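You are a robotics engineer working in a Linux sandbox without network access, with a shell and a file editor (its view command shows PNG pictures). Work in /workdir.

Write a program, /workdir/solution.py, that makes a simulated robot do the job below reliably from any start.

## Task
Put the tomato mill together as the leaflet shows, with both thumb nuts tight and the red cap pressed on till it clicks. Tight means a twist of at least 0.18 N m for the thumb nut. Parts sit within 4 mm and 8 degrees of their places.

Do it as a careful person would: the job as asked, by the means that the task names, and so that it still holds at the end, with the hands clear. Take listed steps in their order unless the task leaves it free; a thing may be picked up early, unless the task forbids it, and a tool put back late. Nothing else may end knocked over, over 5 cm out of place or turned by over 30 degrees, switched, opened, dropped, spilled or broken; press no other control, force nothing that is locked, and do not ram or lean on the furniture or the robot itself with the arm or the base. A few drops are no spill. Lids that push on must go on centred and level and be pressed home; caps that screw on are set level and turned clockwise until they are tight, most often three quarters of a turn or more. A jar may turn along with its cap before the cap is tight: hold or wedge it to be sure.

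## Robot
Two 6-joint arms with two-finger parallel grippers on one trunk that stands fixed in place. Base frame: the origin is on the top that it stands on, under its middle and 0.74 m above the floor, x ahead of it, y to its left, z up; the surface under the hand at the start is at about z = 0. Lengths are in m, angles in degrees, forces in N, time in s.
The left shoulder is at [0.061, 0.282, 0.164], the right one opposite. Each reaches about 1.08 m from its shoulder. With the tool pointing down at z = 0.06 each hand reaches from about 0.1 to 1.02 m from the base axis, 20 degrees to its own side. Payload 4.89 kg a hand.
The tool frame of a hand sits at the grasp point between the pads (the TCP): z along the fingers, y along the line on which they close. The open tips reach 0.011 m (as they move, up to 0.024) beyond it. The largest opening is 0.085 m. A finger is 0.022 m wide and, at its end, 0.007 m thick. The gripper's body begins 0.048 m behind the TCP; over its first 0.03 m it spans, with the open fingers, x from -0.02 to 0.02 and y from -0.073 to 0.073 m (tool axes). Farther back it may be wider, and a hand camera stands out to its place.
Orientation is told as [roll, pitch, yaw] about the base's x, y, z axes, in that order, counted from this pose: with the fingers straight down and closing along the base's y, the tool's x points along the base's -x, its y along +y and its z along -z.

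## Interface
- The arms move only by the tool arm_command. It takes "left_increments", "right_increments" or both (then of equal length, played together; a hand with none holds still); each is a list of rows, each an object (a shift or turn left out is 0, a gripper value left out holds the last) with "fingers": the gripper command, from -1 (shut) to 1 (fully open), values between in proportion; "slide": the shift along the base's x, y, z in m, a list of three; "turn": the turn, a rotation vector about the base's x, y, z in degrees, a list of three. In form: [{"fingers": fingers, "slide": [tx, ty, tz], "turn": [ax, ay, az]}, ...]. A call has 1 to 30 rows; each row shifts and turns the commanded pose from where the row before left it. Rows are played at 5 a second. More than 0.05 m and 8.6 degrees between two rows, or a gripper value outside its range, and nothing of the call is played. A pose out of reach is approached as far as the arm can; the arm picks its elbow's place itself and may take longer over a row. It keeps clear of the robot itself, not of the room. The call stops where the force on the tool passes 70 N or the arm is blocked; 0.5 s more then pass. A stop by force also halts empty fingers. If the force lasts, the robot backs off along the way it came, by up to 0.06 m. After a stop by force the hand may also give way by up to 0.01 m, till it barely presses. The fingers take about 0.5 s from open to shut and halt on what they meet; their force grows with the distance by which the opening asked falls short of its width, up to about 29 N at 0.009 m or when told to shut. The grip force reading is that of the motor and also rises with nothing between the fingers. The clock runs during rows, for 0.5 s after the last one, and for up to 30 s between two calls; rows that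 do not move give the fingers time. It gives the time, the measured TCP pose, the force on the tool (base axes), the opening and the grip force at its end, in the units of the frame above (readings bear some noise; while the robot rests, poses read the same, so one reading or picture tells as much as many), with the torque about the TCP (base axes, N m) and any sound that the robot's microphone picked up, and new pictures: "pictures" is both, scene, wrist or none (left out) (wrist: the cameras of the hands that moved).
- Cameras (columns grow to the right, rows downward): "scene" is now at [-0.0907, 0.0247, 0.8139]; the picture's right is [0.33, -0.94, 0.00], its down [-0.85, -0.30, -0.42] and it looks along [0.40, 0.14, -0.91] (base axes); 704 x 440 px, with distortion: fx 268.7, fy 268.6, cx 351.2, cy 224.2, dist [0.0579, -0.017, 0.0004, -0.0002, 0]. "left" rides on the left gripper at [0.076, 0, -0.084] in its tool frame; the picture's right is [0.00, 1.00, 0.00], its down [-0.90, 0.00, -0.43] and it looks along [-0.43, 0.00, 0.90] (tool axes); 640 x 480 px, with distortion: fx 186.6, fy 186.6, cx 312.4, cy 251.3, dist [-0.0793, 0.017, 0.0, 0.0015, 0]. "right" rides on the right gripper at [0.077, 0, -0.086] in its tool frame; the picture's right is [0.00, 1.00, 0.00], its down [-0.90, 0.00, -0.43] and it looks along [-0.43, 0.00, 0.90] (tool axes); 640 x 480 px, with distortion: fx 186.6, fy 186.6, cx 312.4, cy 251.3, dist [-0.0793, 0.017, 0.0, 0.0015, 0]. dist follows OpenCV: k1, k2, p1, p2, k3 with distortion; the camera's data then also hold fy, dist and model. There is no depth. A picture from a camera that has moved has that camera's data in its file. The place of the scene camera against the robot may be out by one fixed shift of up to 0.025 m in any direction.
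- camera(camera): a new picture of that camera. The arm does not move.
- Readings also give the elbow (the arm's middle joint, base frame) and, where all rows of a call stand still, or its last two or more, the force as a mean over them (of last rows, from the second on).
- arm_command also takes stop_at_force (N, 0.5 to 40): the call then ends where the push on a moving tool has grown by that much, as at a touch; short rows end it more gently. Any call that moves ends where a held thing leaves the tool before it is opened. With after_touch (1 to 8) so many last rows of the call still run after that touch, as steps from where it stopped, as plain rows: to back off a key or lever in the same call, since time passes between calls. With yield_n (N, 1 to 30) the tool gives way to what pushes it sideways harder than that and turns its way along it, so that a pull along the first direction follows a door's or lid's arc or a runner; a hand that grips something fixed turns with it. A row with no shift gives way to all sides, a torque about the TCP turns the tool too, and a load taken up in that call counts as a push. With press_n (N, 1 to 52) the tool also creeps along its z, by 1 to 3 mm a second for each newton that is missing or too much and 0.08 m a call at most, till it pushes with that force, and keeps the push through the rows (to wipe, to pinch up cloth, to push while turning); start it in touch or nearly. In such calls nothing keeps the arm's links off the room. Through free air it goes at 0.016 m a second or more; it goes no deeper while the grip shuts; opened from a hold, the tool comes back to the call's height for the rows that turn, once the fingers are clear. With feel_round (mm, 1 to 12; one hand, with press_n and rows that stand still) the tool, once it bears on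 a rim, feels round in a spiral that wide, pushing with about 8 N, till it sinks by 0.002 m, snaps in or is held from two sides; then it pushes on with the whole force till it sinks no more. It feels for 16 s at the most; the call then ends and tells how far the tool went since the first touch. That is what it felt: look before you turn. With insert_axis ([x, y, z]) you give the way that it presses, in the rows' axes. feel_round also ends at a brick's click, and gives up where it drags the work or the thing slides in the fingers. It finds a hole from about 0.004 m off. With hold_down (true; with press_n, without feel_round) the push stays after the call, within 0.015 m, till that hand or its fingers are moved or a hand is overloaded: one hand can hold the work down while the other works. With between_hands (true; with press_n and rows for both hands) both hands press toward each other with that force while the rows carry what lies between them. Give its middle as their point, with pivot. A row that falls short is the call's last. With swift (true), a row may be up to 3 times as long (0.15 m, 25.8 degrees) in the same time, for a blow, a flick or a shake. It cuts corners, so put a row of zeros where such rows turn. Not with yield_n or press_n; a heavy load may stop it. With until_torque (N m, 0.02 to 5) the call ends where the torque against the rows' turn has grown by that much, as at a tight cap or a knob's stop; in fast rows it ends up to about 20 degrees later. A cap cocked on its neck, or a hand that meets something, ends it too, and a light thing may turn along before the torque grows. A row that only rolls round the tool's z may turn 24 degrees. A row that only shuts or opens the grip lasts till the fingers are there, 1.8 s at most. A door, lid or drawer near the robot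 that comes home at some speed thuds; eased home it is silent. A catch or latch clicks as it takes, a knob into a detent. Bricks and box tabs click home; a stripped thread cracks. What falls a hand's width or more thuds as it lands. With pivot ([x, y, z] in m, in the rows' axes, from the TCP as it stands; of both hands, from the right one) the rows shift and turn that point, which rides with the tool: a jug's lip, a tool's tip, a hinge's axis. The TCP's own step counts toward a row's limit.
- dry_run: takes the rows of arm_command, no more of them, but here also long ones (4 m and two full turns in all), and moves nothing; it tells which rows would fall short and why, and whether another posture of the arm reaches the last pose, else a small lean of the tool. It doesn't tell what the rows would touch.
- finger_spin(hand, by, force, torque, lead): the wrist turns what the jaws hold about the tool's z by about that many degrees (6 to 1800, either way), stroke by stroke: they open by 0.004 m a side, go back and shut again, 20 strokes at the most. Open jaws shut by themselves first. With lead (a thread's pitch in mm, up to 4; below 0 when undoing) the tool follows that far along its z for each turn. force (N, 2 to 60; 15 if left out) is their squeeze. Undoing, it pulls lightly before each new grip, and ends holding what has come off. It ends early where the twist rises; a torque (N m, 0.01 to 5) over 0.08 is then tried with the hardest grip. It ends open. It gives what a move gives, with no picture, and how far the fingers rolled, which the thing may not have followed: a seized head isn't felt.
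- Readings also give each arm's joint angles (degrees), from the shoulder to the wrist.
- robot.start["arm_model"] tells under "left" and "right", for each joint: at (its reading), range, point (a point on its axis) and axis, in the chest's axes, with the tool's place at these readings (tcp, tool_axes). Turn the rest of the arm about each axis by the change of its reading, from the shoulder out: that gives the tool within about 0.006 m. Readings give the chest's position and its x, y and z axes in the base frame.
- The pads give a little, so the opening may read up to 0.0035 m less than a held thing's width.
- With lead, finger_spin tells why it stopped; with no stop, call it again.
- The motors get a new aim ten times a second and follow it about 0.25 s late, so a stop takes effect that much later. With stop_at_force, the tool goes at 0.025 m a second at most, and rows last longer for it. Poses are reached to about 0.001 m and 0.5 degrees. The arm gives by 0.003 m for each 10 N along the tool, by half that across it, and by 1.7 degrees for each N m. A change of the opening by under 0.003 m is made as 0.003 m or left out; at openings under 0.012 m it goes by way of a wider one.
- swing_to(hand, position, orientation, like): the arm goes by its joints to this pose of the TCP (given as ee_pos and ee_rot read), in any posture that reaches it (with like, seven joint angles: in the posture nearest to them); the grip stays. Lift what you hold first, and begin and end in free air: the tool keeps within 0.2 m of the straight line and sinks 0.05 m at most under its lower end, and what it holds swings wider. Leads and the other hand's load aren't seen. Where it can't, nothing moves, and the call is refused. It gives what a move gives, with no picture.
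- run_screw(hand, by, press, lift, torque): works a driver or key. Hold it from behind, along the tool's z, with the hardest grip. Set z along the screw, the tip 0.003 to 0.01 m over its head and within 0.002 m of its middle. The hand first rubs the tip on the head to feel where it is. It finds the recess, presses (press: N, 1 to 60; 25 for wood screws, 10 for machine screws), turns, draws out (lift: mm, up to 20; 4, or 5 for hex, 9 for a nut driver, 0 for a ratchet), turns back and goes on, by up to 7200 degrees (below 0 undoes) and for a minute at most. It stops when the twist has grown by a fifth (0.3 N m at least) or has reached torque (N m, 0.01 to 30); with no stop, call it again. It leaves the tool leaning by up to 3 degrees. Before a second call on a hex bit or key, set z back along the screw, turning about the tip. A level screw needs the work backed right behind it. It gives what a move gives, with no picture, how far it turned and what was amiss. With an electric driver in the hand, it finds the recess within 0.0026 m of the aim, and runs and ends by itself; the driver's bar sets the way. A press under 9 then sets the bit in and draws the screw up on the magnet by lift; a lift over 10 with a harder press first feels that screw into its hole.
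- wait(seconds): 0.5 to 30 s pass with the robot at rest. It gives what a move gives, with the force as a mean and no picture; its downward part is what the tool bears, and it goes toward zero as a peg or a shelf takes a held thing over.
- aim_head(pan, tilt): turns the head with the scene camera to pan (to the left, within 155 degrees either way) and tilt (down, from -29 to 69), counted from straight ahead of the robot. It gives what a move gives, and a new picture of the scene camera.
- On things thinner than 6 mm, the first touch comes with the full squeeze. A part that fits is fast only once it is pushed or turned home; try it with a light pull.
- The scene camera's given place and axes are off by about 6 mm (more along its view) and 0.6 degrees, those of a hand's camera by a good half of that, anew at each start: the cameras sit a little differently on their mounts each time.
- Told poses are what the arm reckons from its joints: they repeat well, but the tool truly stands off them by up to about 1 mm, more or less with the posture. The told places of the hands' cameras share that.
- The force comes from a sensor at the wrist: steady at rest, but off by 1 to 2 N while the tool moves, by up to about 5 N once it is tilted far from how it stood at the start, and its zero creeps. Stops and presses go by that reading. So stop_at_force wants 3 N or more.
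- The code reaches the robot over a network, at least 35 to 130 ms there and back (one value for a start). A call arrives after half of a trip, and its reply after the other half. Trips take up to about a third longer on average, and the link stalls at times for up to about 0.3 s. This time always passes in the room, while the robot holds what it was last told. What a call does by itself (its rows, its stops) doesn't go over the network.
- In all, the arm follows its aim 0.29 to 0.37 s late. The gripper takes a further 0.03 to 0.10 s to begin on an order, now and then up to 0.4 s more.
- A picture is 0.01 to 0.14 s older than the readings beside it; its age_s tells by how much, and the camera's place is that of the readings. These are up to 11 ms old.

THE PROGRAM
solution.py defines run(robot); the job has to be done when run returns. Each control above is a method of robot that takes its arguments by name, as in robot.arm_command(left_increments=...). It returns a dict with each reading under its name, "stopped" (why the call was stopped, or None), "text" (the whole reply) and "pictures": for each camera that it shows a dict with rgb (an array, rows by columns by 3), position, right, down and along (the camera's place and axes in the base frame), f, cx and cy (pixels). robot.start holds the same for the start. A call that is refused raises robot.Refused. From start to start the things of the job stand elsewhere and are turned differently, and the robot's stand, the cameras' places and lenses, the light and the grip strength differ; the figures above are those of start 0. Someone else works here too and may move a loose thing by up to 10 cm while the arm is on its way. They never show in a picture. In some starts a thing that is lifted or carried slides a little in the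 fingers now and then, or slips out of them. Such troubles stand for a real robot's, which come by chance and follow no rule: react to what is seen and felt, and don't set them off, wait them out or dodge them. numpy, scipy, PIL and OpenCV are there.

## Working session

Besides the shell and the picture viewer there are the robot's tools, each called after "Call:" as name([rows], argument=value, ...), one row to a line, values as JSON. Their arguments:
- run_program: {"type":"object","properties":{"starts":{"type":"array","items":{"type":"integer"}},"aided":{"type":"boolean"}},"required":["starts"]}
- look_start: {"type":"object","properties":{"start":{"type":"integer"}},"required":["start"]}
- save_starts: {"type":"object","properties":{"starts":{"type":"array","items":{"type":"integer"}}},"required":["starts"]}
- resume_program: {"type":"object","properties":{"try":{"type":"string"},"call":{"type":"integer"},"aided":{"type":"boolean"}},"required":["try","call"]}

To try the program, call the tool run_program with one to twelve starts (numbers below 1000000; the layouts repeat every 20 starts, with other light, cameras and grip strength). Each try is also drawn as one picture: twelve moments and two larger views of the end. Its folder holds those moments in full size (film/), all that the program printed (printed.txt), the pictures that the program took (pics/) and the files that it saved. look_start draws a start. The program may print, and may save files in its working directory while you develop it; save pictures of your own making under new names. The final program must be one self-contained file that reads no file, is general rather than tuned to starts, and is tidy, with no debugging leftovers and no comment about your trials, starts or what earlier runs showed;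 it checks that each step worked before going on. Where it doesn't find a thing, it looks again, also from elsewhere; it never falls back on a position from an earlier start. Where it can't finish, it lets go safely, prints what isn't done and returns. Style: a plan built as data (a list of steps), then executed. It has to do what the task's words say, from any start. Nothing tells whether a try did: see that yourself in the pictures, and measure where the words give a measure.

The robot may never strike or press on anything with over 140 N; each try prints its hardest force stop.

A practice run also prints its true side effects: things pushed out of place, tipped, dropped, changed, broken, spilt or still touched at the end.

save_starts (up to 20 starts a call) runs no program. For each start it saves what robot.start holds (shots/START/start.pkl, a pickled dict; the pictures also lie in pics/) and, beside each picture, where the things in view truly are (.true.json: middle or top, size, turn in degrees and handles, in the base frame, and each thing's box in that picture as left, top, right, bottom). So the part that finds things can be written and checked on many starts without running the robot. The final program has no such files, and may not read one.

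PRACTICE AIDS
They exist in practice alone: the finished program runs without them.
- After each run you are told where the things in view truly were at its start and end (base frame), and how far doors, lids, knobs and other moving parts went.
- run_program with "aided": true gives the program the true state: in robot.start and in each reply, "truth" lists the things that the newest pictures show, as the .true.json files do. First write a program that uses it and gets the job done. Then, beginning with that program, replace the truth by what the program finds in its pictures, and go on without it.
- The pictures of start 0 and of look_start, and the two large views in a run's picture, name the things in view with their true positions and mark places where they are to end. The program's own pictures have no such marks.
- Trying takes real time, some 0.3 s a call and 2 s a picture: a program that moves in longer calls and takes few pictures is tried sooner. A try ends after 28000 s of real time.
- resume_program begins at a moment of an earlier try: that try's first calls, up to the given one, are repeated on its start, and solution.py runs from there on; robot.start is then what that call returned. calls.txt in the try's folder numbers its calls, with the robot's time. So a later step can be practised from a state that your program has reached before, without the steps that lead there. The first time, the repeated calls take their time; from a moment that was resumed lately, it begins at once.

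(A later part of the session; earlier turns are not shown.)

```bash
cd /workdir; cat src/e_arm.py src/f_cell.py
```

```text
# ---------------------------------------------------------------- moving an arm

SELF_MARGIN, MAST_MARGIN = 0.031, 0.025
CEILING = 0.38


class Arm:
    """One arm: its readings, the pose it was last told, and the moves it can make."""

    def __init__(self, cell, side):
        self.cell, self.side = cell, side
        self.linkage = Linkage(side, cell.reply)
        self.aim = self.tool
        self.mount = np.eye(4)
        self.load = self.part = self.grasp = None
        self.parked = False

    def read(self, name):
        return self.cell.reply[f"{self.side}_{name}"]

    @property
    def tool(self):
        turn = Rotation.from_euler("xyz", self.read("ee_rot"), degrees=True).as_matrix()
        return pose(self.read("ee_pos"), turn @ FINGERS_DOWN)

    @property
    def other(self):
        return self.cell.arms["right" if self.side == "left" else "left"]

    def balls(self, tools, opening, load=None):
        """The hand, and what it holds, as balls for a stack of tool poses."""
        own = hand_balls(opening)
        if load:
            cloud = load.shape.cloud[::max(1, len(load.shape.cloud) // 90)]
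            own = np.vstack([own, np.c_[carry(load.frame, cloud), np.full(len(cloud), 0.003)]])
        centres = np.einsum("nij,kj->nki", tools[:, :3, :3], own[:, :3]) + tools[:, None, :3, 3]
        return np.concatenate([centres, np.broadcast_to(own[:, 3:], centres.shape[:2] + (1,))], -1)

    def body(self, tool=None):
        """The whole arm as balls."""
        tools = (self.tool if tool is None else tool)[None]
        _, upper, lower = self.linkage.solve(tools)
        return np.vstack([self.linkage.column, upper[0], lower[0], self.balls(tools, WIDEST)[0, :8]])

    def room(self, tools, opening, things, load=None, alone=False):
        """The least gap to the things and to the robot at each tool pose; negative where the arm cannot go.

        alone: as if the other arm were parked.
        """
        tools = np.asarray(tools)
        ok, upper, lower = self.linkage.solve(tools)
        least = np.full(len(tools), -1.0)
        tools, upper, lower = tools[ok], upper[ok], lower[ok]
        if not ok.any():
            return least
        hand = self.balls(tools, opening, load)
        moving, bulk = np.concatenate([hand, lower], 1), np.concatenate([hand[:, :8], lower], 1)
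        other = self.other.body(self.other.rest_pose() if alone else None)
        columns = np.vstack([other[:2], self.linkage.column])
        gaps = [gap(bulk, other) - SELF_MARGIN, gap(upper, other) - SELF_MARGIN,
                gap(bulk[:, np.r_[:8, -8:0]], upper[:, :12]) - SELF_MARGIN,
                gap(hand[:, :8], lower[:, :11]) - SELF_MARGIN,
                gap(np.concatenate([hand[:, :len(hand_balls(opening))], lower], 1), columns) - SELF_MARGIN, gap(hand, columns),
                gap(moving, Linkage.MAST), gap(upper, Linkage.MAST) - MAST_MARGIN,
                gap(hand, other[:21]) - 0.008,
                (bulk[..., 2] - bulk[..., 3]).min(1), self.cell.far_edge() - (moving[..., 0] + moving[..., 3]).max(1)]
        gaps += [(thing.distance(moving[..., :3], 0.08) - moving[..., 3]).min(1) for thing in things]
        least[ok] = np.min(gaps, axis=0)
        return least

    def arc(self, a, b):
        """Poses from a to b round the arm's base, the wrist turning the way that its joint allows."""
        hub, ends = self.linkage.hub, []
        for tool in (a, b):
            dx, dy = tool[:2, 3] - hub[:2]
            upright = pose(axes=tool[:3, :3] @ FINGERS_DOWN)
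            bearing, yaw = self.linkage.bearing(tool[:3, 3] - tool[:3, 2] * TOOL_LENGTH), yaw_of(upright)
            lean = Rotation.from_matrix(spin(UP, -yaw) @ upright[:3, :3]).as_rotvec(degrees=True)
            ends.append([np.degrees(np.arctan2(dy, dx)), np.hypot(dx, dy), tool[2, 3], bearing + wrap(yaw - bearing), *lean])
        first, change = np.array(ends[0]), np.subtract(ends[1], ends[0])
        length = np.hypot(np.radians(change[0]) * max(ends[0][1], ends[1][1]), change[1])
        rows = max(1, int(np.ceil(max(length / 0.034, np.linalg.norm(change[3:]) / 7.5))))
        poses = []
        for t in np.arange(rows + 1) / rows:
            around, far, z, yaw, *lean = first + change * t
            position = hub * (1, 1, 0) + spin(UP, around)[:, 0] * far + UP * z
            poses.append(pose(position, spin(UP, yaw) @ spin(lean, 1) @ FINGERS_DOWN))
        return np.array(poses)

    def route(self, a, b, opening, things, load=None):
        """The cheapest heights along the arc from a to b: its poses and cost, or None where there is no way."""
        track = self.arc(a, b)
        levels = np.arange(min(a[2, 3], b[2, 3]), max(CEILING, a[2, 3], b[2, 3]) + 0.012, 0.024)
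        first, last = np.abs(levels - a[2, 3]).argmin(), np.abs(levels - b[2, 3]).argmin()
        grid = np.repeat(track[:, None], len(levels), 1)
        grid[:, :, 2, 3] = levels
        grid[0, first], grid[-1, last] = a, b
        room = np.array([self.room(column, opening, things, load) for column in grid])
        room[0, (room[0] < 0.003) & (room[0] > room[0, first] - 0.001)] = 0.003
        height_toll = 3 * levels if load else 12 * np.abs(levels - 0.22)
        toll = np.where(room > 0.002, 1 + height_toll + 30 * np.maximum(1 - room / 0.03, 0) ** 2, np.inf)
        costs, queue, before = {}, [(0.0, (0, first), None)], {}
        while queue:
            cost, node, parent = heapq.heappop(queue)
            if node in costs:
                continue
            costs[node], before[node] = cost, parent
            for step, climb in ((0, 1), (0, -1), (1, 0), (1, 1), (1, -1)):
                i, j = node[0] + step, node[1] + climb
                if i < len(track) and 0 <= j < len(levels):
                    price = max(toll[i, j], toll[node[0], j], toll[i, node[1]] if step else 0)
                    if np.isfinite(price):
                        heapq.heappush(queue, (cost + price, (i, j), node))
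        node = (len(track) - 1, last)
        if node not in costs:
            return None
        cost, poses = costs[node], []
        while before[node]:
            poses.append(grid[node])
            node = before[node]
        return poses[::-1], cost

    def way(self, a, b, opening, things, load=None):
        """A clear way from a to b, straight along the arc or else by way of a place in the open."""
        direct = self.route(a, b, opening, things, load)
        if direct:
            return direct[0]
        for x, y in ((0.36, 0.1), (0.45, 0.35), (0.3, -0.15)):
            via = pose((x, self.linkage.sign * y, 0.3), tool_axes(-self.linkage.sign * 30))
            legs = [self.route(p, q, opening, things, load) for p, q in ((a, via), (via, b))]
            if all(legs):
                return legs[0][0] + legs[1][0]
        return None

    def play(self, poses, opening=None, **options):
        """Send the tool through the poses; True unless it was stopped or fell short."""
        poses = [p for a, b in zip([self.aim] + list(poses), poses) for p in straight(a, b, 0.048, 8.4)]
        for first in range(0, len(poses), 30):
            batch = poses[first:first + 30]
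            rows = [{"slide": (b[:3, 3] - a[:3, 3]).tolist(), "turn": turn_between(a, b).tolist()}
                    for a, b in zip([self.aim] + batch, batch)]
            if opening is not None:
                rows[0]["fingers"] = float(np.clip(2 * opening / WIDEST - 1, -1, 1))
            reply = self.cell.call("arm_command", **{f"{self.side}_increments": rows}, **options)
            stopped = reply["stopped"] or "out of reach" in reply["text"]
            self.aim = self.tool if stopped else batch[-1]
            self.check_load()
            if stopped:
                return False
        return True

    def check_load(self):
        if self.load and self.read("opening") < self.grasp.grip.width * MM * 0.4:
            self.cell.last_place = carry(self.tool, self.load.middle)
            self.load = None
            raise Trouble("it slipped out of the fingers")

    def move(self, poses, opening=None):
        """Send the tool through poses that should be free."""
        if not self.play(poses, opening):
            raise Trouble(f"the {self.side} arm was stopped on its way")

    def fingers(self, opening):
        self.play([self.aim], opening)

    def slide(self, by, step=0.04, **options):
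        """Shift the tool straight from where it was last told to be."""
        return self.play(straight(self.aim, shifted(self.aim, by), step), **options)

    def lower(self, height, step, force):
        """Go straight down to a height; False if a touch of that force ends it sooner."""
        return self.slide(UP * (height - self.aim[2, 3]), step, stop_at_force=force)

    def settle(self, goal, attempts=3):
        """Bring the tool onto a pose close by, as nearly as the arm's steps of 1 mm and half a degree allow."""
        for attempt in range(attempts):
            steps = np.r_[(goal[:3, 3] - self.tool[:3, 3]) / MM, turn_between(self.tool, goal) * 2]
            steps = np.round(steps) * (np.abs(steps) > 0.5 + 0.1 * attempt)
            if not steps.any():
                return
            self.move([pose(self.aim[:3, 3] + steps[:3] * MM, spin(steps[3:], 0.5) @ self.aim[:3, :3])])

    def command(self, name, **arguments):
        """A call that moves the tool in a way of its own."""
        reply = self.cell.call(name, **arguments)
        self.aim = self.tool
        self.check_load()
        return reply

    def press(self, way, **how):
        """Push along a way with the tool otherwise at rest."""
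        self.command("arm_command", **{f"{self.side}_increments": [{}] * 5}, insert_axis=way.tolist(), **how)

    def look(self):
        picture = self.cell.call("camera", camera=self.side)["pictures"][self.side]
        robot = np.vstack([self.body()[:-12], self.other.body(), Linkage.MAST])
        view = View(picture, self.tool, self.read("opening"), robot, self.mount)
        view.load = self.load and Thing(self.load.kind, self.tool @ self.load.frame)
        return view

    def rest_pose(self, bearing=150, far=0.56):
        turn = self.linkage.sign * bearing
        return pose(self.linkage.hub * (1, 1, 0) + spin(UP, turn)[:, 0] * far + UP * 0.36, tool_axes(turn))

    def park(self):
        """Swing the arm back, close in to its base, where it is out of the other's way."""
        if not self.parked:
            self.go(self.rest_pose(10, 0.36), alone=False)
            self.swing([self.rest_pose(115, 0.34), self.rest_pose()])
            self.parked = True

    def swing(self, stations):
        self.move([p for a, b in zip([self.aim] + stations, stations) for p in self.arc(a, b)[1:]])

    def go(self, goal, opening=None, alone=True):
        """Travel to a pose by a clear way, the other arm parked first."""
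        if alone:
            self.other.park()
        if self.parked:
            self.swing([self.rest_pose(115, 0.34), self.rest_pose(10, 0.36)])
            self.parked = False
        if opening is not None and opening < self.read("opening") - 0.005:
            self.fingers(opening)
        poses = self.way(self.aim, goal, opening or self.read("opening"), self.cell.obstacles(), self.load)
        if poses is None:
            raise NoWay(f"the {self.side} arm has no clear way")
        self.move(poses + [goal], opening)


# ---------------------------------------------------------------- knowing where things are

# Places high above the table from which a hand looks, as (x, y, yaw) for the left arm; each sweep takes the next set.
SWEEPS = (((0.42, 0.3, 0), (0.38, 0.02, 0), (0.3, -0.28, -60)),
          ((0.4, 0.55, 40), (0.48, 0.25, -90), (0.28, 0.05, -140), (0.45, -0.2, -20)),
          ((0.35, 0.45, -60), (0.5, 0.4, 60), (0.32, 0.1, 30), (0.35, -0.15, -120)))
SURE = 0.55
BOWL_TO_SILL = 0.41
MOUNT_GUESSES = np.vstack([np.zeros(3), np.eye(3), -np.eye(3)]) * 0.008


def remount(views, mount):
    for view in views:
        view.set_mount(mount)
    return views


def fit_mount(views, bowl, mount):
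    """The bowl's pose and the camera's mount that go best with the views, from a guess of each."""
    for radii in ((10, 7, 5, 3), (4, 3, 2, 1.5), (2, 1.5)):
        bowl, change = fit(remount(views, mount), bowl, (0.02, 0.02, 0, 0, 0, 5), radii=radii, mount=(0.005,) * 3 + (0.6,) * 3)
        mount = mount @ change
    bowl.merit = merit(remount(views, mount), bowl, [])
    return bowl, mount


def kind_of(name):
    return "nut" if name.endswith("nut") else name


class Cell:
    """The robot, and where it believes the things to be."""

    def __init__(self, robot):
        self.robot, self.reply = robot, robot.start
        self.things, self.fitted, self.failed_grasps = {}, [], []
        self.last_place, self.mill_in_doubt, self.heard = None, False, ""
        self.arms = {side: Arm(self, side) for side in ("left", "right")}
        self.sweeps = {arm: cycle(SWEEPS) for arm in self.arms.values()}

    def call(self, name, **arguments):
        try:
            reply = getattr(self.robot, name)(**arguments)
        except self.robot.Refused as refusal:
            raise Trouble(f"{name} was refused: {refusal}")
        if "left_ee_pos" in reply:
            self.reply = reply
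        self.heard += str(reply.get("heard", ""))
        return reply

    def by_readiness(self):
        """The arms, the one that is out first."""
        return sorted(self.arms.values(), key=lambda arm: arm.parked)

    def lose(self, name):
        """Give up knowing where a thing is, but for a hint where to look."""
        if name in self.things:
            self.last_place = self.things.pop(name).middle

    def height(self, name):
        """How high a thing's origin lies in the bowl's frame, in mm."""
        return (self.things[name].frame - self.things["bowl"].frame)[2, 3] / MM

    def far_edge(self):
        """How far ahead an arm may reach: the window sill lies beyond."""
        return self.things["bowl"].frame[0, 3] + BOWL_TO_SILL if "bowl" in self.things else np.inf

    def obstacles(self, *but):
        return [thing for name, thing in self.things.items() if name not in but]

    def pictures(self, arm, tools):
        """A view from each of the tool poses that the arm has a clear way to."""
        views = []
        for tool in tools:
            with suppress(NoWay):
                arm.go(tool, None if arm.load else WIDEST)
                views.append(arm.look())
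        return views

    def sweep(self, arm):
        sign = arm.linkage.sign
        return self.pictures(arm, [pose((x, sign * y, 0.31), tool_axes(sign * yaw)) for x, y, yaw in next(self.sweeps[arm])])

    def look_round(self, place, lowest=0.25):
        """Views of a place from several sides, by the first arm that gets there, each from the lowest clear height."""
        for arm in self.by_readiness():
            tools = []
            for turn in (-100, 0, 100):
                axes = tool_axes(arm.linkage.bearing(place) + turn)
                stack = [pose(place * (1, 1, 0) + UP * z + axes[:, 0] * 0.03, axes) for z in np.arange(lowest, 0.265, 0.03)]
                tools += list(compress(stack, arm.room(stack, WIDEST, self.obstacles(), alone=True) > 0.008))[:1]
            views = self.pictures(arm, tools)
            if views:
                return views
        return []

    def spot(self, views, name):
        """Look for a thing in the views and note its pose."""
        found = find(views, kind_of(name), self.obstacles(name))
        if found:
            self.things[name] = found
        return found

    def calibrate(self, arm):
        """Find how a hand's camera truly sits, from three sides of the empty bowl."""
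        bowl, tools = self.things["bowl"], []
        for yaw, height in ((-130, 0.2), (-40, 0.26), (50, 0.2)):
            axes = tool_axes(arm.linkage.sign * yaw)
            tools.append(pose(bowl.frame[:3, 3] + UP * height - axes[:, 0] * 0.03, axes))
        views = self.pictures(arm, tools)
        trials = [fit_mount(views, bowl, pose(shift)) for shift in MOUNT_GUESSES if len(views) > 1]
        bowl, mount = max(trials, key=lambda trial: trial[0].merit, default=(None, None))
        if not bowl or bowl.merit < 0.74:
            self.lose("bowl")
            raise Trouble("the pictures of the bowl do not agree")
        self.things["bowl"], arm.mount = bowl, mount
        return views

    def survey(self, names):
        """Look over the table with each hand, and note the bowl, the leaflet, the holders and the named parts."""
        for arm in self.arms.values():
            if not arm.parked:
                arm.slide(UP * max(0.34 - arm.aim[2, 3], 0))
        views = []
        for arm in (self.arms["right"], self.arms["left"]):
            high = self.sweep(arm)
            for name in ("bowl", "leaflet"):
                if name not in self.things and not self.spot(high, name):
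                    raise Trouble(f"the {name} is not to be seen")
            close = self.calibrate(arm)
            views += remount(close + high, arm.mount)
        for name in ("leaflet", *sorted(names, key=lambda name: -SHAPES[kind_of(name)].extent), "paddle holder"):
            found = self.spot(views, name)
            if name == "bridge" and found and found.frame[2, 3] > 0.006:
                self.things["bridge holder"] = Thing("bridge holder", raised(found.frame, -found.frame[2, 3]))

    def recheck(self, views, name):
        """The thing's pose from close views: where it was, or else somewhere near."""
        thing = self.things[name]
        found = home_in(views, thing, self.obstacles(name), LOOKS[thing.kind].spread)
        if found.merit < SURE:
            other = find(views, thing.kind, self.obstacles(name), thing.middle, 0.15)
            found = other if other and other.merit > found.merit + 0.03 else found
        if found.merit < 0.36:
            self.lose(name)
            raise Trouble(f"the {name} is not where it was")
        self.things[name] = found
        return found

    def search(self, name):
        """Look for a lost part where it was last, then all over the table."""
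        views = [] if self.last_place is None else self.look_round(self.last_place)
        found = self.spot(views, name)
        for arm in self.by_readiness():
            if found and found.merit > SURE - 0.05:
                return
            views += self.sweep(arm)
            found = self.spot(views, name)
        if not found:
            raise Trouble(f"the {name} is not to be found")

    def locate_mill(self, views):
        """Fit the bowl anew; the parts in it go along."""
        before = self.things["bowl"]
        bowl = home_in(views, before, self.obstacles("bowl"), (0.004, 0.004, 0.001, 0, 0, 3))
        if bowl.merit < SURE:
            bowl = find(views, "bowl", self.obstacles("bowl", *self.fitted), before.middle, 0.25)
        self.mill_in_doubt = not bowl or bowl.merit < SURE
        if self.mill_in_doubt:
            raise Trouble("the bowl is not where it was")
        if abs(wrap(yaw_of(bowl.frame) - yaw_of(before.frame))) > 90:
            bowl.frame = bowl.frame @ pose(axes=spin(UP, 180))
        for name in self.fitted:
            self.things[name].frame = bowl.frame @ inverse(before.frame) @ self.things[name].frame
        self.things["bowl"] = bowl
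```

```bash
cd /workdir; cat src/g_take.py src/h_seat.py
```

```text
# ---------------------------------------------------------------- taking hold of a part

@dataclass
class Part:
    """A part and its seat in the bowl's frame, in mm.

    entry: from how far over its seat it may touch; clear: the height at which it passes over the mill;
    yaws: the turns in which it fits; guide: the height at which it meets the paddle's shaft, if that guides it.
    """
    name: str
    seat: tuple
    entry: float
    clear: float = 180
    yaws: tuple = range(0, 360, 15)
    guide: float = None

    @property
    def kind(self):
        return kind_of(self.name)


@dataclass
class Grip:
    """In mm: where the pads take a part, how far the tips pass that place, and the part's width there.

    turns: the lines on which the fingers may close; leans: how far they may lean if the part is to be seated so.
    """
    at: tuple
    depth: float
    width: float
    turns: range = range(0, 360, 15)
    leans: float = 27


ACROSS = range(0, 360, 180)
GRIPS = {"sieve": [Grip((0, 0, 12), 7, 22)],
         "paddle": [Grip((0, 0, 54), 14, 12.7)],
         "spring": [Grip((0, 0, 21), 10, 20.4)],
         "bridge": [Grip((x, 0, 4), 7, 26, ACROSS) for x in (0, -22, 22)],
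         "nut": [Grip((0, 0, 10.5), 6, 23.8, leans=0)],
         "crank": [Grip((0, 0, 6), 4.5, 24, ACROSS, 18), Grip((68, 0, 28), 10, 24.6, leans=-1)],
         "cap": [Grip((0, 0, 8), 5.5, 21.6)]}
LEANS = range(-45, 46, 9)
FINGER_ROOM = 0.02


@dataclass
class Grasp:
    """A way to take a part: the tool's pose at the part, and the pose from which it comes in."""
    grip: Grip
    turn: float
    lean: float
    tool: np.ndarray
    above: np.ndarray
    arm: Arm = None
    cost: float = 0.0

    def near(self, other, distance, angle):
        return (np.linalg.norm((self.tool - other.tool)[:3, 3]) < distance
                and np.linalg.norm(turn_between(self.tool, other.tool)) < angle)


def lay_grasp(thing, grip, turn, lean):
    """The grasp as deep as the grip asks, but with the tips' lowest corner off the table."""
    pads = thing.frame @ pose(np.multiply(grip.at, MM), tool_axes(turn, lean))
    along = pads[:3, 2]
    pads = shifted(pads, pads[:3, 0] * -0.006 * np.clip(lean / 27, -1, 1))
    corners = carry(pads, [(x, y * (grip.width * MM / 2 + 0.007), 0) for x in (-0.011, 0.011) for y in (-1, 1)])
    over_floor = carry(inverse(thing.frame), corners)[:, 2].min() - (grip.at[2] - grip.depth) * MM
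    depth = min(over_floor / max(np.cos(np.radians(lean)), 0.1), (corners[:, 2].min() - 0.0015) / max(-along[2], 0.1))
    tool = shifted(pads, along * (depth - tip_reach(grip.width * MM)))
    cloud = carry(inverse(pads), carry(thing.frame, thing.shape.cloud))
    nearest = cloud[np.abs(cloud[:, 0]) < 0.04, 2].min()
    back = max(depth + 0.024 - nearest, (0.08 - tool[2, 3]) / max(-along[2], 0.6))
    return Grasp(grip, turn, lean, tool, shifted(tool, -along * back))


def strain(arm, tools):
    """A price for turning the wrist far from its middle."""
    return np.array([abs(wrap(yaw_of(tool @ pose(axes=FINGERS_DOWN)) - arm.linkage.bearing(tool[:3, 3]))) for tool in tools]) / 180


def best_seat(cell, arm, part, held, grip):
    """The roomiest tool pose that seats the part, held so; None if there is none."""
    bowl = cell.things["bowl"].frame
    tools = np.array([bowl @ pose(np.multiply(part.seat, MM), spin(UP, yaw)) @ inverse(held) for yaw in part.yaws])
    tools = tools[strain(arm, tools) < 0.86]
    if not len(tools):
        return None
    room = np.min([arm.room([raised(tool, rise) for tool in tools], grip.width * MM + 0.012, cell.obstacles(part.name), alone=True)
                   for rise in (0, 0.1)], axis=0)
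    best = np.argmin(strain(arm, tools) + 2 * np.maximum(1 - room / 0.01, 0) + 9 * (room < 0.0005))
    return tools[best] if room[best] >= 0.0005 else None


def grasps(cell, thing, others, leans):
    """The clear ways to take hold of a part, the cheapest first; those like a way that failed cost more."""
    found = []
    for rank, grip in enumerate(GRIPS[thing.kind]):
        options = [lay_grasp(thing, grip, turn, lean) for turn in grip.turns for lean in leans]
        options = [option for option in options if option.tool[2, 2] < -0.6]
        tools, opening = np.array([option.tool for option in options]), grip.width * MM + FINGER_ROOM
        for arm in cell.arms.values() if options else ():
            room = np.min([arm.room(stack, opening, others, alone=True) for stack in
                           (tools, [option.above for option in options], [raised(tool, 0.04) for tool in tools])], axis=0)
            hand = arm.balls(tools, opening)
            clear = (room > 0.002) & ((thing.distance(hand[..., :3]) - hand[..., 3]).min(1) > 0.0005)
            costs = strain(arm, tools) + 4 * np.maximum(1 - room / 0.02, 0) + 1.5 * arm.parked + (rank > 0)
            for option, cost in zip(compress(options, clear), costs[clear]):
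                cost += sum(1 + 3 * option.near(failed, 0.03, 40) for failed in cell.failed_grasps if failed.arm is arm)
                found.append(replace(option, arm=arm, cost=cost + abs(option.lean) / 12))
    return sorted(found, key=lambda grasp: grasp.cost)


def seatable(cell, part, thing, options):
    """The first of the grasps with which the part can go straight to its seat."""
    for grasp in [option for option in options if abs(option.lean) <= option.grip.leans][:25]:
        if best_seat(cell, grasp.arm, part, inverse(grasp.tool) @ thing.frame, grasp.grip) is not None:
            return grasp
    return None


def choose_grasp(cell, part):
    thing = cell.things[part.name]
    options = grasps(cell, thing, cell.obstacles(part.name), LEANS)
    if not options:
        cell.lose(part.name)
        raise Trouble(f"no hand can take the {part.name}")
    direct = seatable(cell, part, thing, options)
    return direct if direct and direct.cost < options[0].cost + 6 else options[0]


def approach(cell, part):
    """Bring an open hand over the part and look at it closely. Gives the grasp that fits what it sees."""
    for _ in range(4):
        planned = choose_grasp(cell, part)
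        cell.failed_grasps.append(planned)
        planned.arm.go(planned.above, planned.grip.width * MM + FINGER_ROOM)
        thing = cell.recheck([planned.arm.look()], part.name)
        grasp = replace(lay_grasp(thing, planned.grip, planned.turn, planned.lean), arm=planned.arm)
        if grasp.near(planned, 0.008, 8):
            return grasp
        cell.failed_grasps.pop()
    raise Trouble(f"the {part.name} does not keep still")


def pick(cell, part):
    """Take the part up. Gives the arm that holds it."""
    grasp = approach(cell, part)
    arm, thing = grasp.arm, cell.things[part.name]
    arm.settle(grasp.above, 1)
    cell.lose(part.name)
    if not arm.slide((grasp.tool - arm.tool)[:3, 3], 0.005, stop_at_force=5):
        raise Trouble(f"the fingers met something at the {part.name}")
    arm.settle(grasp.tool, 1)
    arm.fingers(0)
    if not -0.004 < arm.read("opening") - grasp.grip.width * MM < 0.002:
        raise Trouble(f"the {part.name} is not between the fingers")
    held = inverse(arm.tool) @ thing.frame
    off_centre = carry(held, np.multiply(grasp.grip.at, MM))[1]
    arm.load, arm.part, arm.grasp = Thing(thing.kind, shifted(held, (0, -off_centre, 0))), part, grasp
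    cell.failed_grasps.pop()
    if not arm.slide(UP * 0.04, 0.015):
        raise Trouble(f"the {part.name} did not come up")
    return arm


def let_go(cell, arm):
    cell.things[arm.part.name] = Thing(arm.load.kind, arm.tool @ arm.load.frame)
    arm.load = None
    arm.fingers(arm.grasp.grip.width * MM + 0.012)


def set_down(cell, arm):
    """Put the held part on a free patch of the table, from where it can be taken the right way."""
    part = arm.part
    places = np.array([(x, y, 0) for x in np.arange(0.2, 0.56, 0.04) for y in np.arange(-0.4, 0.41, 0.04)])
    free = np.min([thing.distance(places + UP * z, 1) for thing in cell.obstacles() for z in (0.01, 0.12)], axis=0)
    price = np.linalg.norm(places - arm.tool[:3, 3], axis=1) * 0.1 - np.minimum(free - arm.load.shape.extent, 0.08)
    for place in places[np.argsort(price)][:60]:
        frames = [pose(place, spin(UP, yaw)) @ LOOKS[part.kind].stances[0] for yaw in range(0, 360, 30)]
        tools = np.array([frame @ inverse(arm.load.frame) for frame in frames])
        room = arm.room(tools, WIDEST, cell.obstacles(), arm.load)
        best = np.argmin(strain(arm, tools) + 9 * (room < 0.012))
        thing = Thing(part.kind, frames[best])
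        if room[best] >= 0.012 and seatable(cell, part, thing, grasps(cell, thing, cell.obstacles(), (0,))):
            with suppress(NoWay):
                arm.go(raised(tools[best], 0.03))
                arm.slide(-UP * 0.05, 0.002, stop_at_force=3)
                let_go(cell, arm)
                arm.slide(-arm.aim[:3, 2] * 0.05)
                return
    raise Trouble(f"there is no free place for the {part.name}")


def fetch(cell, part):
    """Get the part into a hand, held so that it can go to its seat. Gives that arm."""
    for _ in range(4):
        if part.name not in cell.things:
            cell.search(part.name)
        arm = pick(cell, part)
        grip = arm.grasp.grip
        if abs(arm.grasp.lean) <= grip.leans and best_seat(cell, arm, part, arm.load.frame, grip) is not None:
            return arm
        set_down(cell, arm)
    raise Trouble(f"the {part.name} cannot be taken the right way")


# ---------------------------------------------------------------- putting a part on its seat

SHAFT_PLAY = (0.0015, 0.0015, 0.0003, 1, 1, 4)
HOME_WITHIN = 2.5
# Level shifts in mm by which a part that catches is tried again, the nearest first.
PECKS = sorted(((x, y, 0) for x in range(-2, 3) for y in range(-2, 3) if 0 < abs(x) + abs(y) <= 2), key=np.linalg.norm)


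def weigh_up(cell, arm):
    """A picture in which the held part's pose in the fingers is found anew."""
    view, kind = arm.look(), arm.load.kind
    pads = view.tool @ pose(carry(arm.load.frame, np.multiply(arm.grasp.grip.at, MM)))
    turnable, large = len(LOOKS[kind].yaws) > 1, arm.load.shape.extent > 0.035
    spread = (0.002, 0.001, 0.002 if large else 0.0007, 0, 1.5 * turnable, 2 * turnable)
    view.load = fit([view], view.load, spread, cell.obstacles(), about=pads)[0]
    arm.load = Thing(kind, inverse(view.tool) @ view.load.frame)
    return view


def measure(cell, arm, views):
    """Look at the held part and at its seat. Gives the tool's pose with the part home."""
    part = arm.part
    views.append(weigh_up(cell, arm))
    cell.locate_mill(views)
    seat = cell.things["bowl"].frame @ pose(np.multiply(part.seat, MM))
    if part.guide:
        paddle = cell.things["paddle"] = fit(views, cell.things["paddle"], SHAFT_PLAY, cell.obstacles("paddle"))[0]
        axis, foot = paddle.frame[:3, 2], paddle.frame[:3, 3]
        seat[:2, 3] = (foot + axis * (part.guide * MM - foot[2]) / axis[2])[:2]
        seat[:3, :3] = spin(UP, yaw_of(paddle.frame))
    now = yaw_of(views[-1].load.frame) - yaw_of(seat)
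    yaw = now if len(part.yaws) > 2 else min(part.yaws, key=lambda yaw: abs(wrap(yaw - now)))
    return seat @ pose(axes=spin(UP, yaw)) @ inverse(arm.load.frame)


def line_up(cell, arm):
    """Bring the held part over its seat, looking from the side and then from close above. Gives the tool's pose at home."""
    part, views = arm.part, []
    home = best_seat(cell, arm, part, arm.load.frame, arm.grasp.grip)
    if home is None:
        raise Trouble(f"the {part.name} cannot be seated as it is held")
    clear = raised(home, (part.clear - part.seat[2]) * MM)
    arm.go(shifted(clear, clear[:3, 1] * 0.035))
    home = measure(cell, arm, views)
    arm.move([raised(home, clear[2, 3] - home[2, 3])])
    if not arm.lower(home[2, 3] + part.entry * MM + 0.006, 0.005, 5):
        raise Trouble(f"the {part.name} met something over its seat")
    home = measure(cell, arm, views)
    arm.settle(raised(home, part.entry * MM + 0.002))
    return home


def sink(arm, home):
    """Lower the held part till it bears; if it catches, press it lightly. Gives how many mm it is short of home."""
    for pressed in (False, True):
        if pressed:
            arm.press(-UP, press_n=8)
        arm.lower(home[2, 3] - 0.004, 0.0015, 4)
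        short = (arm.tool[2, 3] - home[2, 3]) / MM
        if short < HOME_WITHIN:
            break
    return short


def let_down(arm, home):
    """Lower the held part onto its seat; where it catches, lift it and try a little aside. True once it is home."""
    level = np.inf
    for _ in range(20):
        before, short = arm.tool, sink(arm, home)
        if short < HOME_WITHIN:
            return True
        if short < level - 2:
            level, centre, shifts = short, raised(before, arm.tool[2, 3] + 0.002 - before[2, 3]), list(PECKS)
        if not shifts or short > arm.part.entry + 3:
            return False
        arm.slide(UP * 0.002)
        arm.settle(shifted(centre, np.multiply(shifts.pop(0), MM)), 1)
    return False


def insert(cell, arm):
    for _ in range(2):
        cell.heard = ""
        home = line_up(cell, arm)
        if let_down(arm, home):
            return
        arm.slide(UP * (home[2, 3] + arm.part.entry * MM + 0.012 - arm.aim[2, 3]), 0.004)
    raise Trouble(f"the {arm.part.name} does not go home")


def turn_true(cell, arm):
    """Turn the held part about its axis till it points along the bridge; the paddle goes round with it."""
    held = arm.aim @ arm.load.frame
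    turn = pose(axes=spin(UP, wrap(yaw_of(cell.things["bowl"].frame) - yaw_of(held))))
    arm.move([held @ turn @ inverse(arm.load.frame)])
    cell.things["paddle"].frame = cell.things["paddle"].frame @ turn


def withdraw(arm):
    arm.slide(UP * max(0.225 - arm.aim[2, 3], 0.03), 0.02)


def on_seat(cell, part, views, height):
    """Whether the views show the part on its seat at a height in mm; if so, its pose is noted."""
    cell.locate_mill(views)
    seat = cell.things["bowl"].frame @ pose(np.multiply((*part.seat[:2], height), MM))
    rocking = 3 * (len(LOOKS[part.kind].yaws) > 1)
    thing = home_in(views, Thing(part.kind, seat), cell.obstacles(part.name), (0.0015, 0.0015, 0, rocking, rocking, rocking), 0.003)
    there = thing.merit > 0.33 and np.linalg.norm((thing.frame - seat)[:3, 3]) < 0.005 and tilt_of(thing.frame) < 8
    if there:
        cell.things[part.name] = thing
    return there


def confirm(cell, arm, part, height):
    """Draw the hand up and see that the part is on its seat, if need be from other sides."""
    withdraw(arm)
    arm.fingers(WIDEST)
    with suppress(Trouble):
        if on_seat(cell, part, [arm.look()], height):
            return True
    return on_seat(cell, part, cell.look_round(cell.things["bowl"].middle), height)


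def seat_part(cell, part):
    arm = fetch(cell, part)
    insert(cell, arm)
    if part.guide and len(part.yaws) == 1:
        turn_true(cell, arm)
    let_go(cell, arm)
    if not confirm(cell, arm, part, part.seat[2]):
        cell.lose(part.name)
        raise Trouble(f"the {part.name} is not on its seat")
    cell.fitted.append(part.name)


# ---------------------------------------------------------------- making parts fast

NUT_DOWN, PITCH, NUT_OPENING = 138, 1.0, 0.038
LEAST_TWIST, TIGHT_TWIST, FIRM_TWIST = 0.19, 0.21, 0.28


def reach_over(cell, part, opening):
    """Bring the hand that is out upright over a fitted part. Gives it, and its pose with the tips at the part's foot."""
    arm = cell.by_readiness()[0]
    place = cell.things[part.name].frame[:3, 3] + UP * tip_reach(0.02)
    tools = np.array([pose(place, tool_axes(yaw)) for yaw in range(0, 360, 10)])
    room = arm.room([raised(tool, 0.02) for tool in tools], opening, cell.obstacles(part.name))
    tool = tools[np.argmin(strain(arm, tools) + 2 * np.maximum(1 - room / 0.01, 0))]
    arm.go(raised(tool, 0.045), opening)
    return arm, tool


def tighten(cell, part):
    """Spin the nut down, counting its turns, till it is on the bridge and bears the twist."""
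    arm, tool = reach_over(cell, part, NUT_OPENING)
    nut, first = cell.things[part.name], cell.height(part.name)

    def rise():
        return cell.height(part.name) - NUT_DOWN

    def turn(degrees, torque):
        grip = raised(tool, (NUT_DOWN + max(rise(), 0) + 5.5 - first) * MM)
        arm.move([grip], NUT_OPENING)
        arm.settle(grip, 2)
        reply = arm.command("finger_spin", hand=arm.side, by=degrees, lead=PITCH * np.sign(degrees), torque=torque)
        nut.frame = raised(nut.frame, -np.sign(degrees) * abs(reply["fingers rolled"]) / 360 * PITCH * MM)
        return "twist" in (reply["stopped"] or "")

    for _ in range(7):
        if turn(np.clip(rise() / PITCH * 360 + 60, 90, 800), TIGHT_TWIST if rise() > -0.3 else LEAST_TWIST):
            break
    else:
        nut.frame = raised(nut.frame, max(-rise(), 0) * MM)
        raise Trouble(f"the {part.name} does not come tight")
    if rise() > 1.5:
        turn(-200, FIRM_TWIST)
        raise Trouble(f"the {part.name} binds before it is down")
    turn(30, FIRM_TWIST)
    if not confirm(cell, arm, part, NUT_DOWN):
        raise Trouble(f"the {part.name} is not down on the bridge")


def press_home(cell, part):
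    """Press the cap with the shut finger tips, harder and harder, till it clicks."""
    arm, foot = reach_over(cell, part, 0.02)
    top = raised(foot, cell.things[part.name].shape.cloud[:, 2].max())
    arm.fingers(0)
    arm.move([raised(top, 0.008)])
    arm.settle(raised(top, 0.007), 2)
    if arm.lower(top[2, 3] - 0.006, 0.001, 4):
        raise Trouble(f"the finger tips did not meet the {part.name}")
    for force in (18, 28, 40, 52):
        arm.press(-UP, press_n=force)
        if "snap" in cell.heard:
            break
    arm.slide(UP * 0.006, 0.002)
    if not confirm(cell, arm, part, part.seat[2]) or "snap" not in cell.heard:
        raise Trouble(f"the {part.name} did not click home")
```

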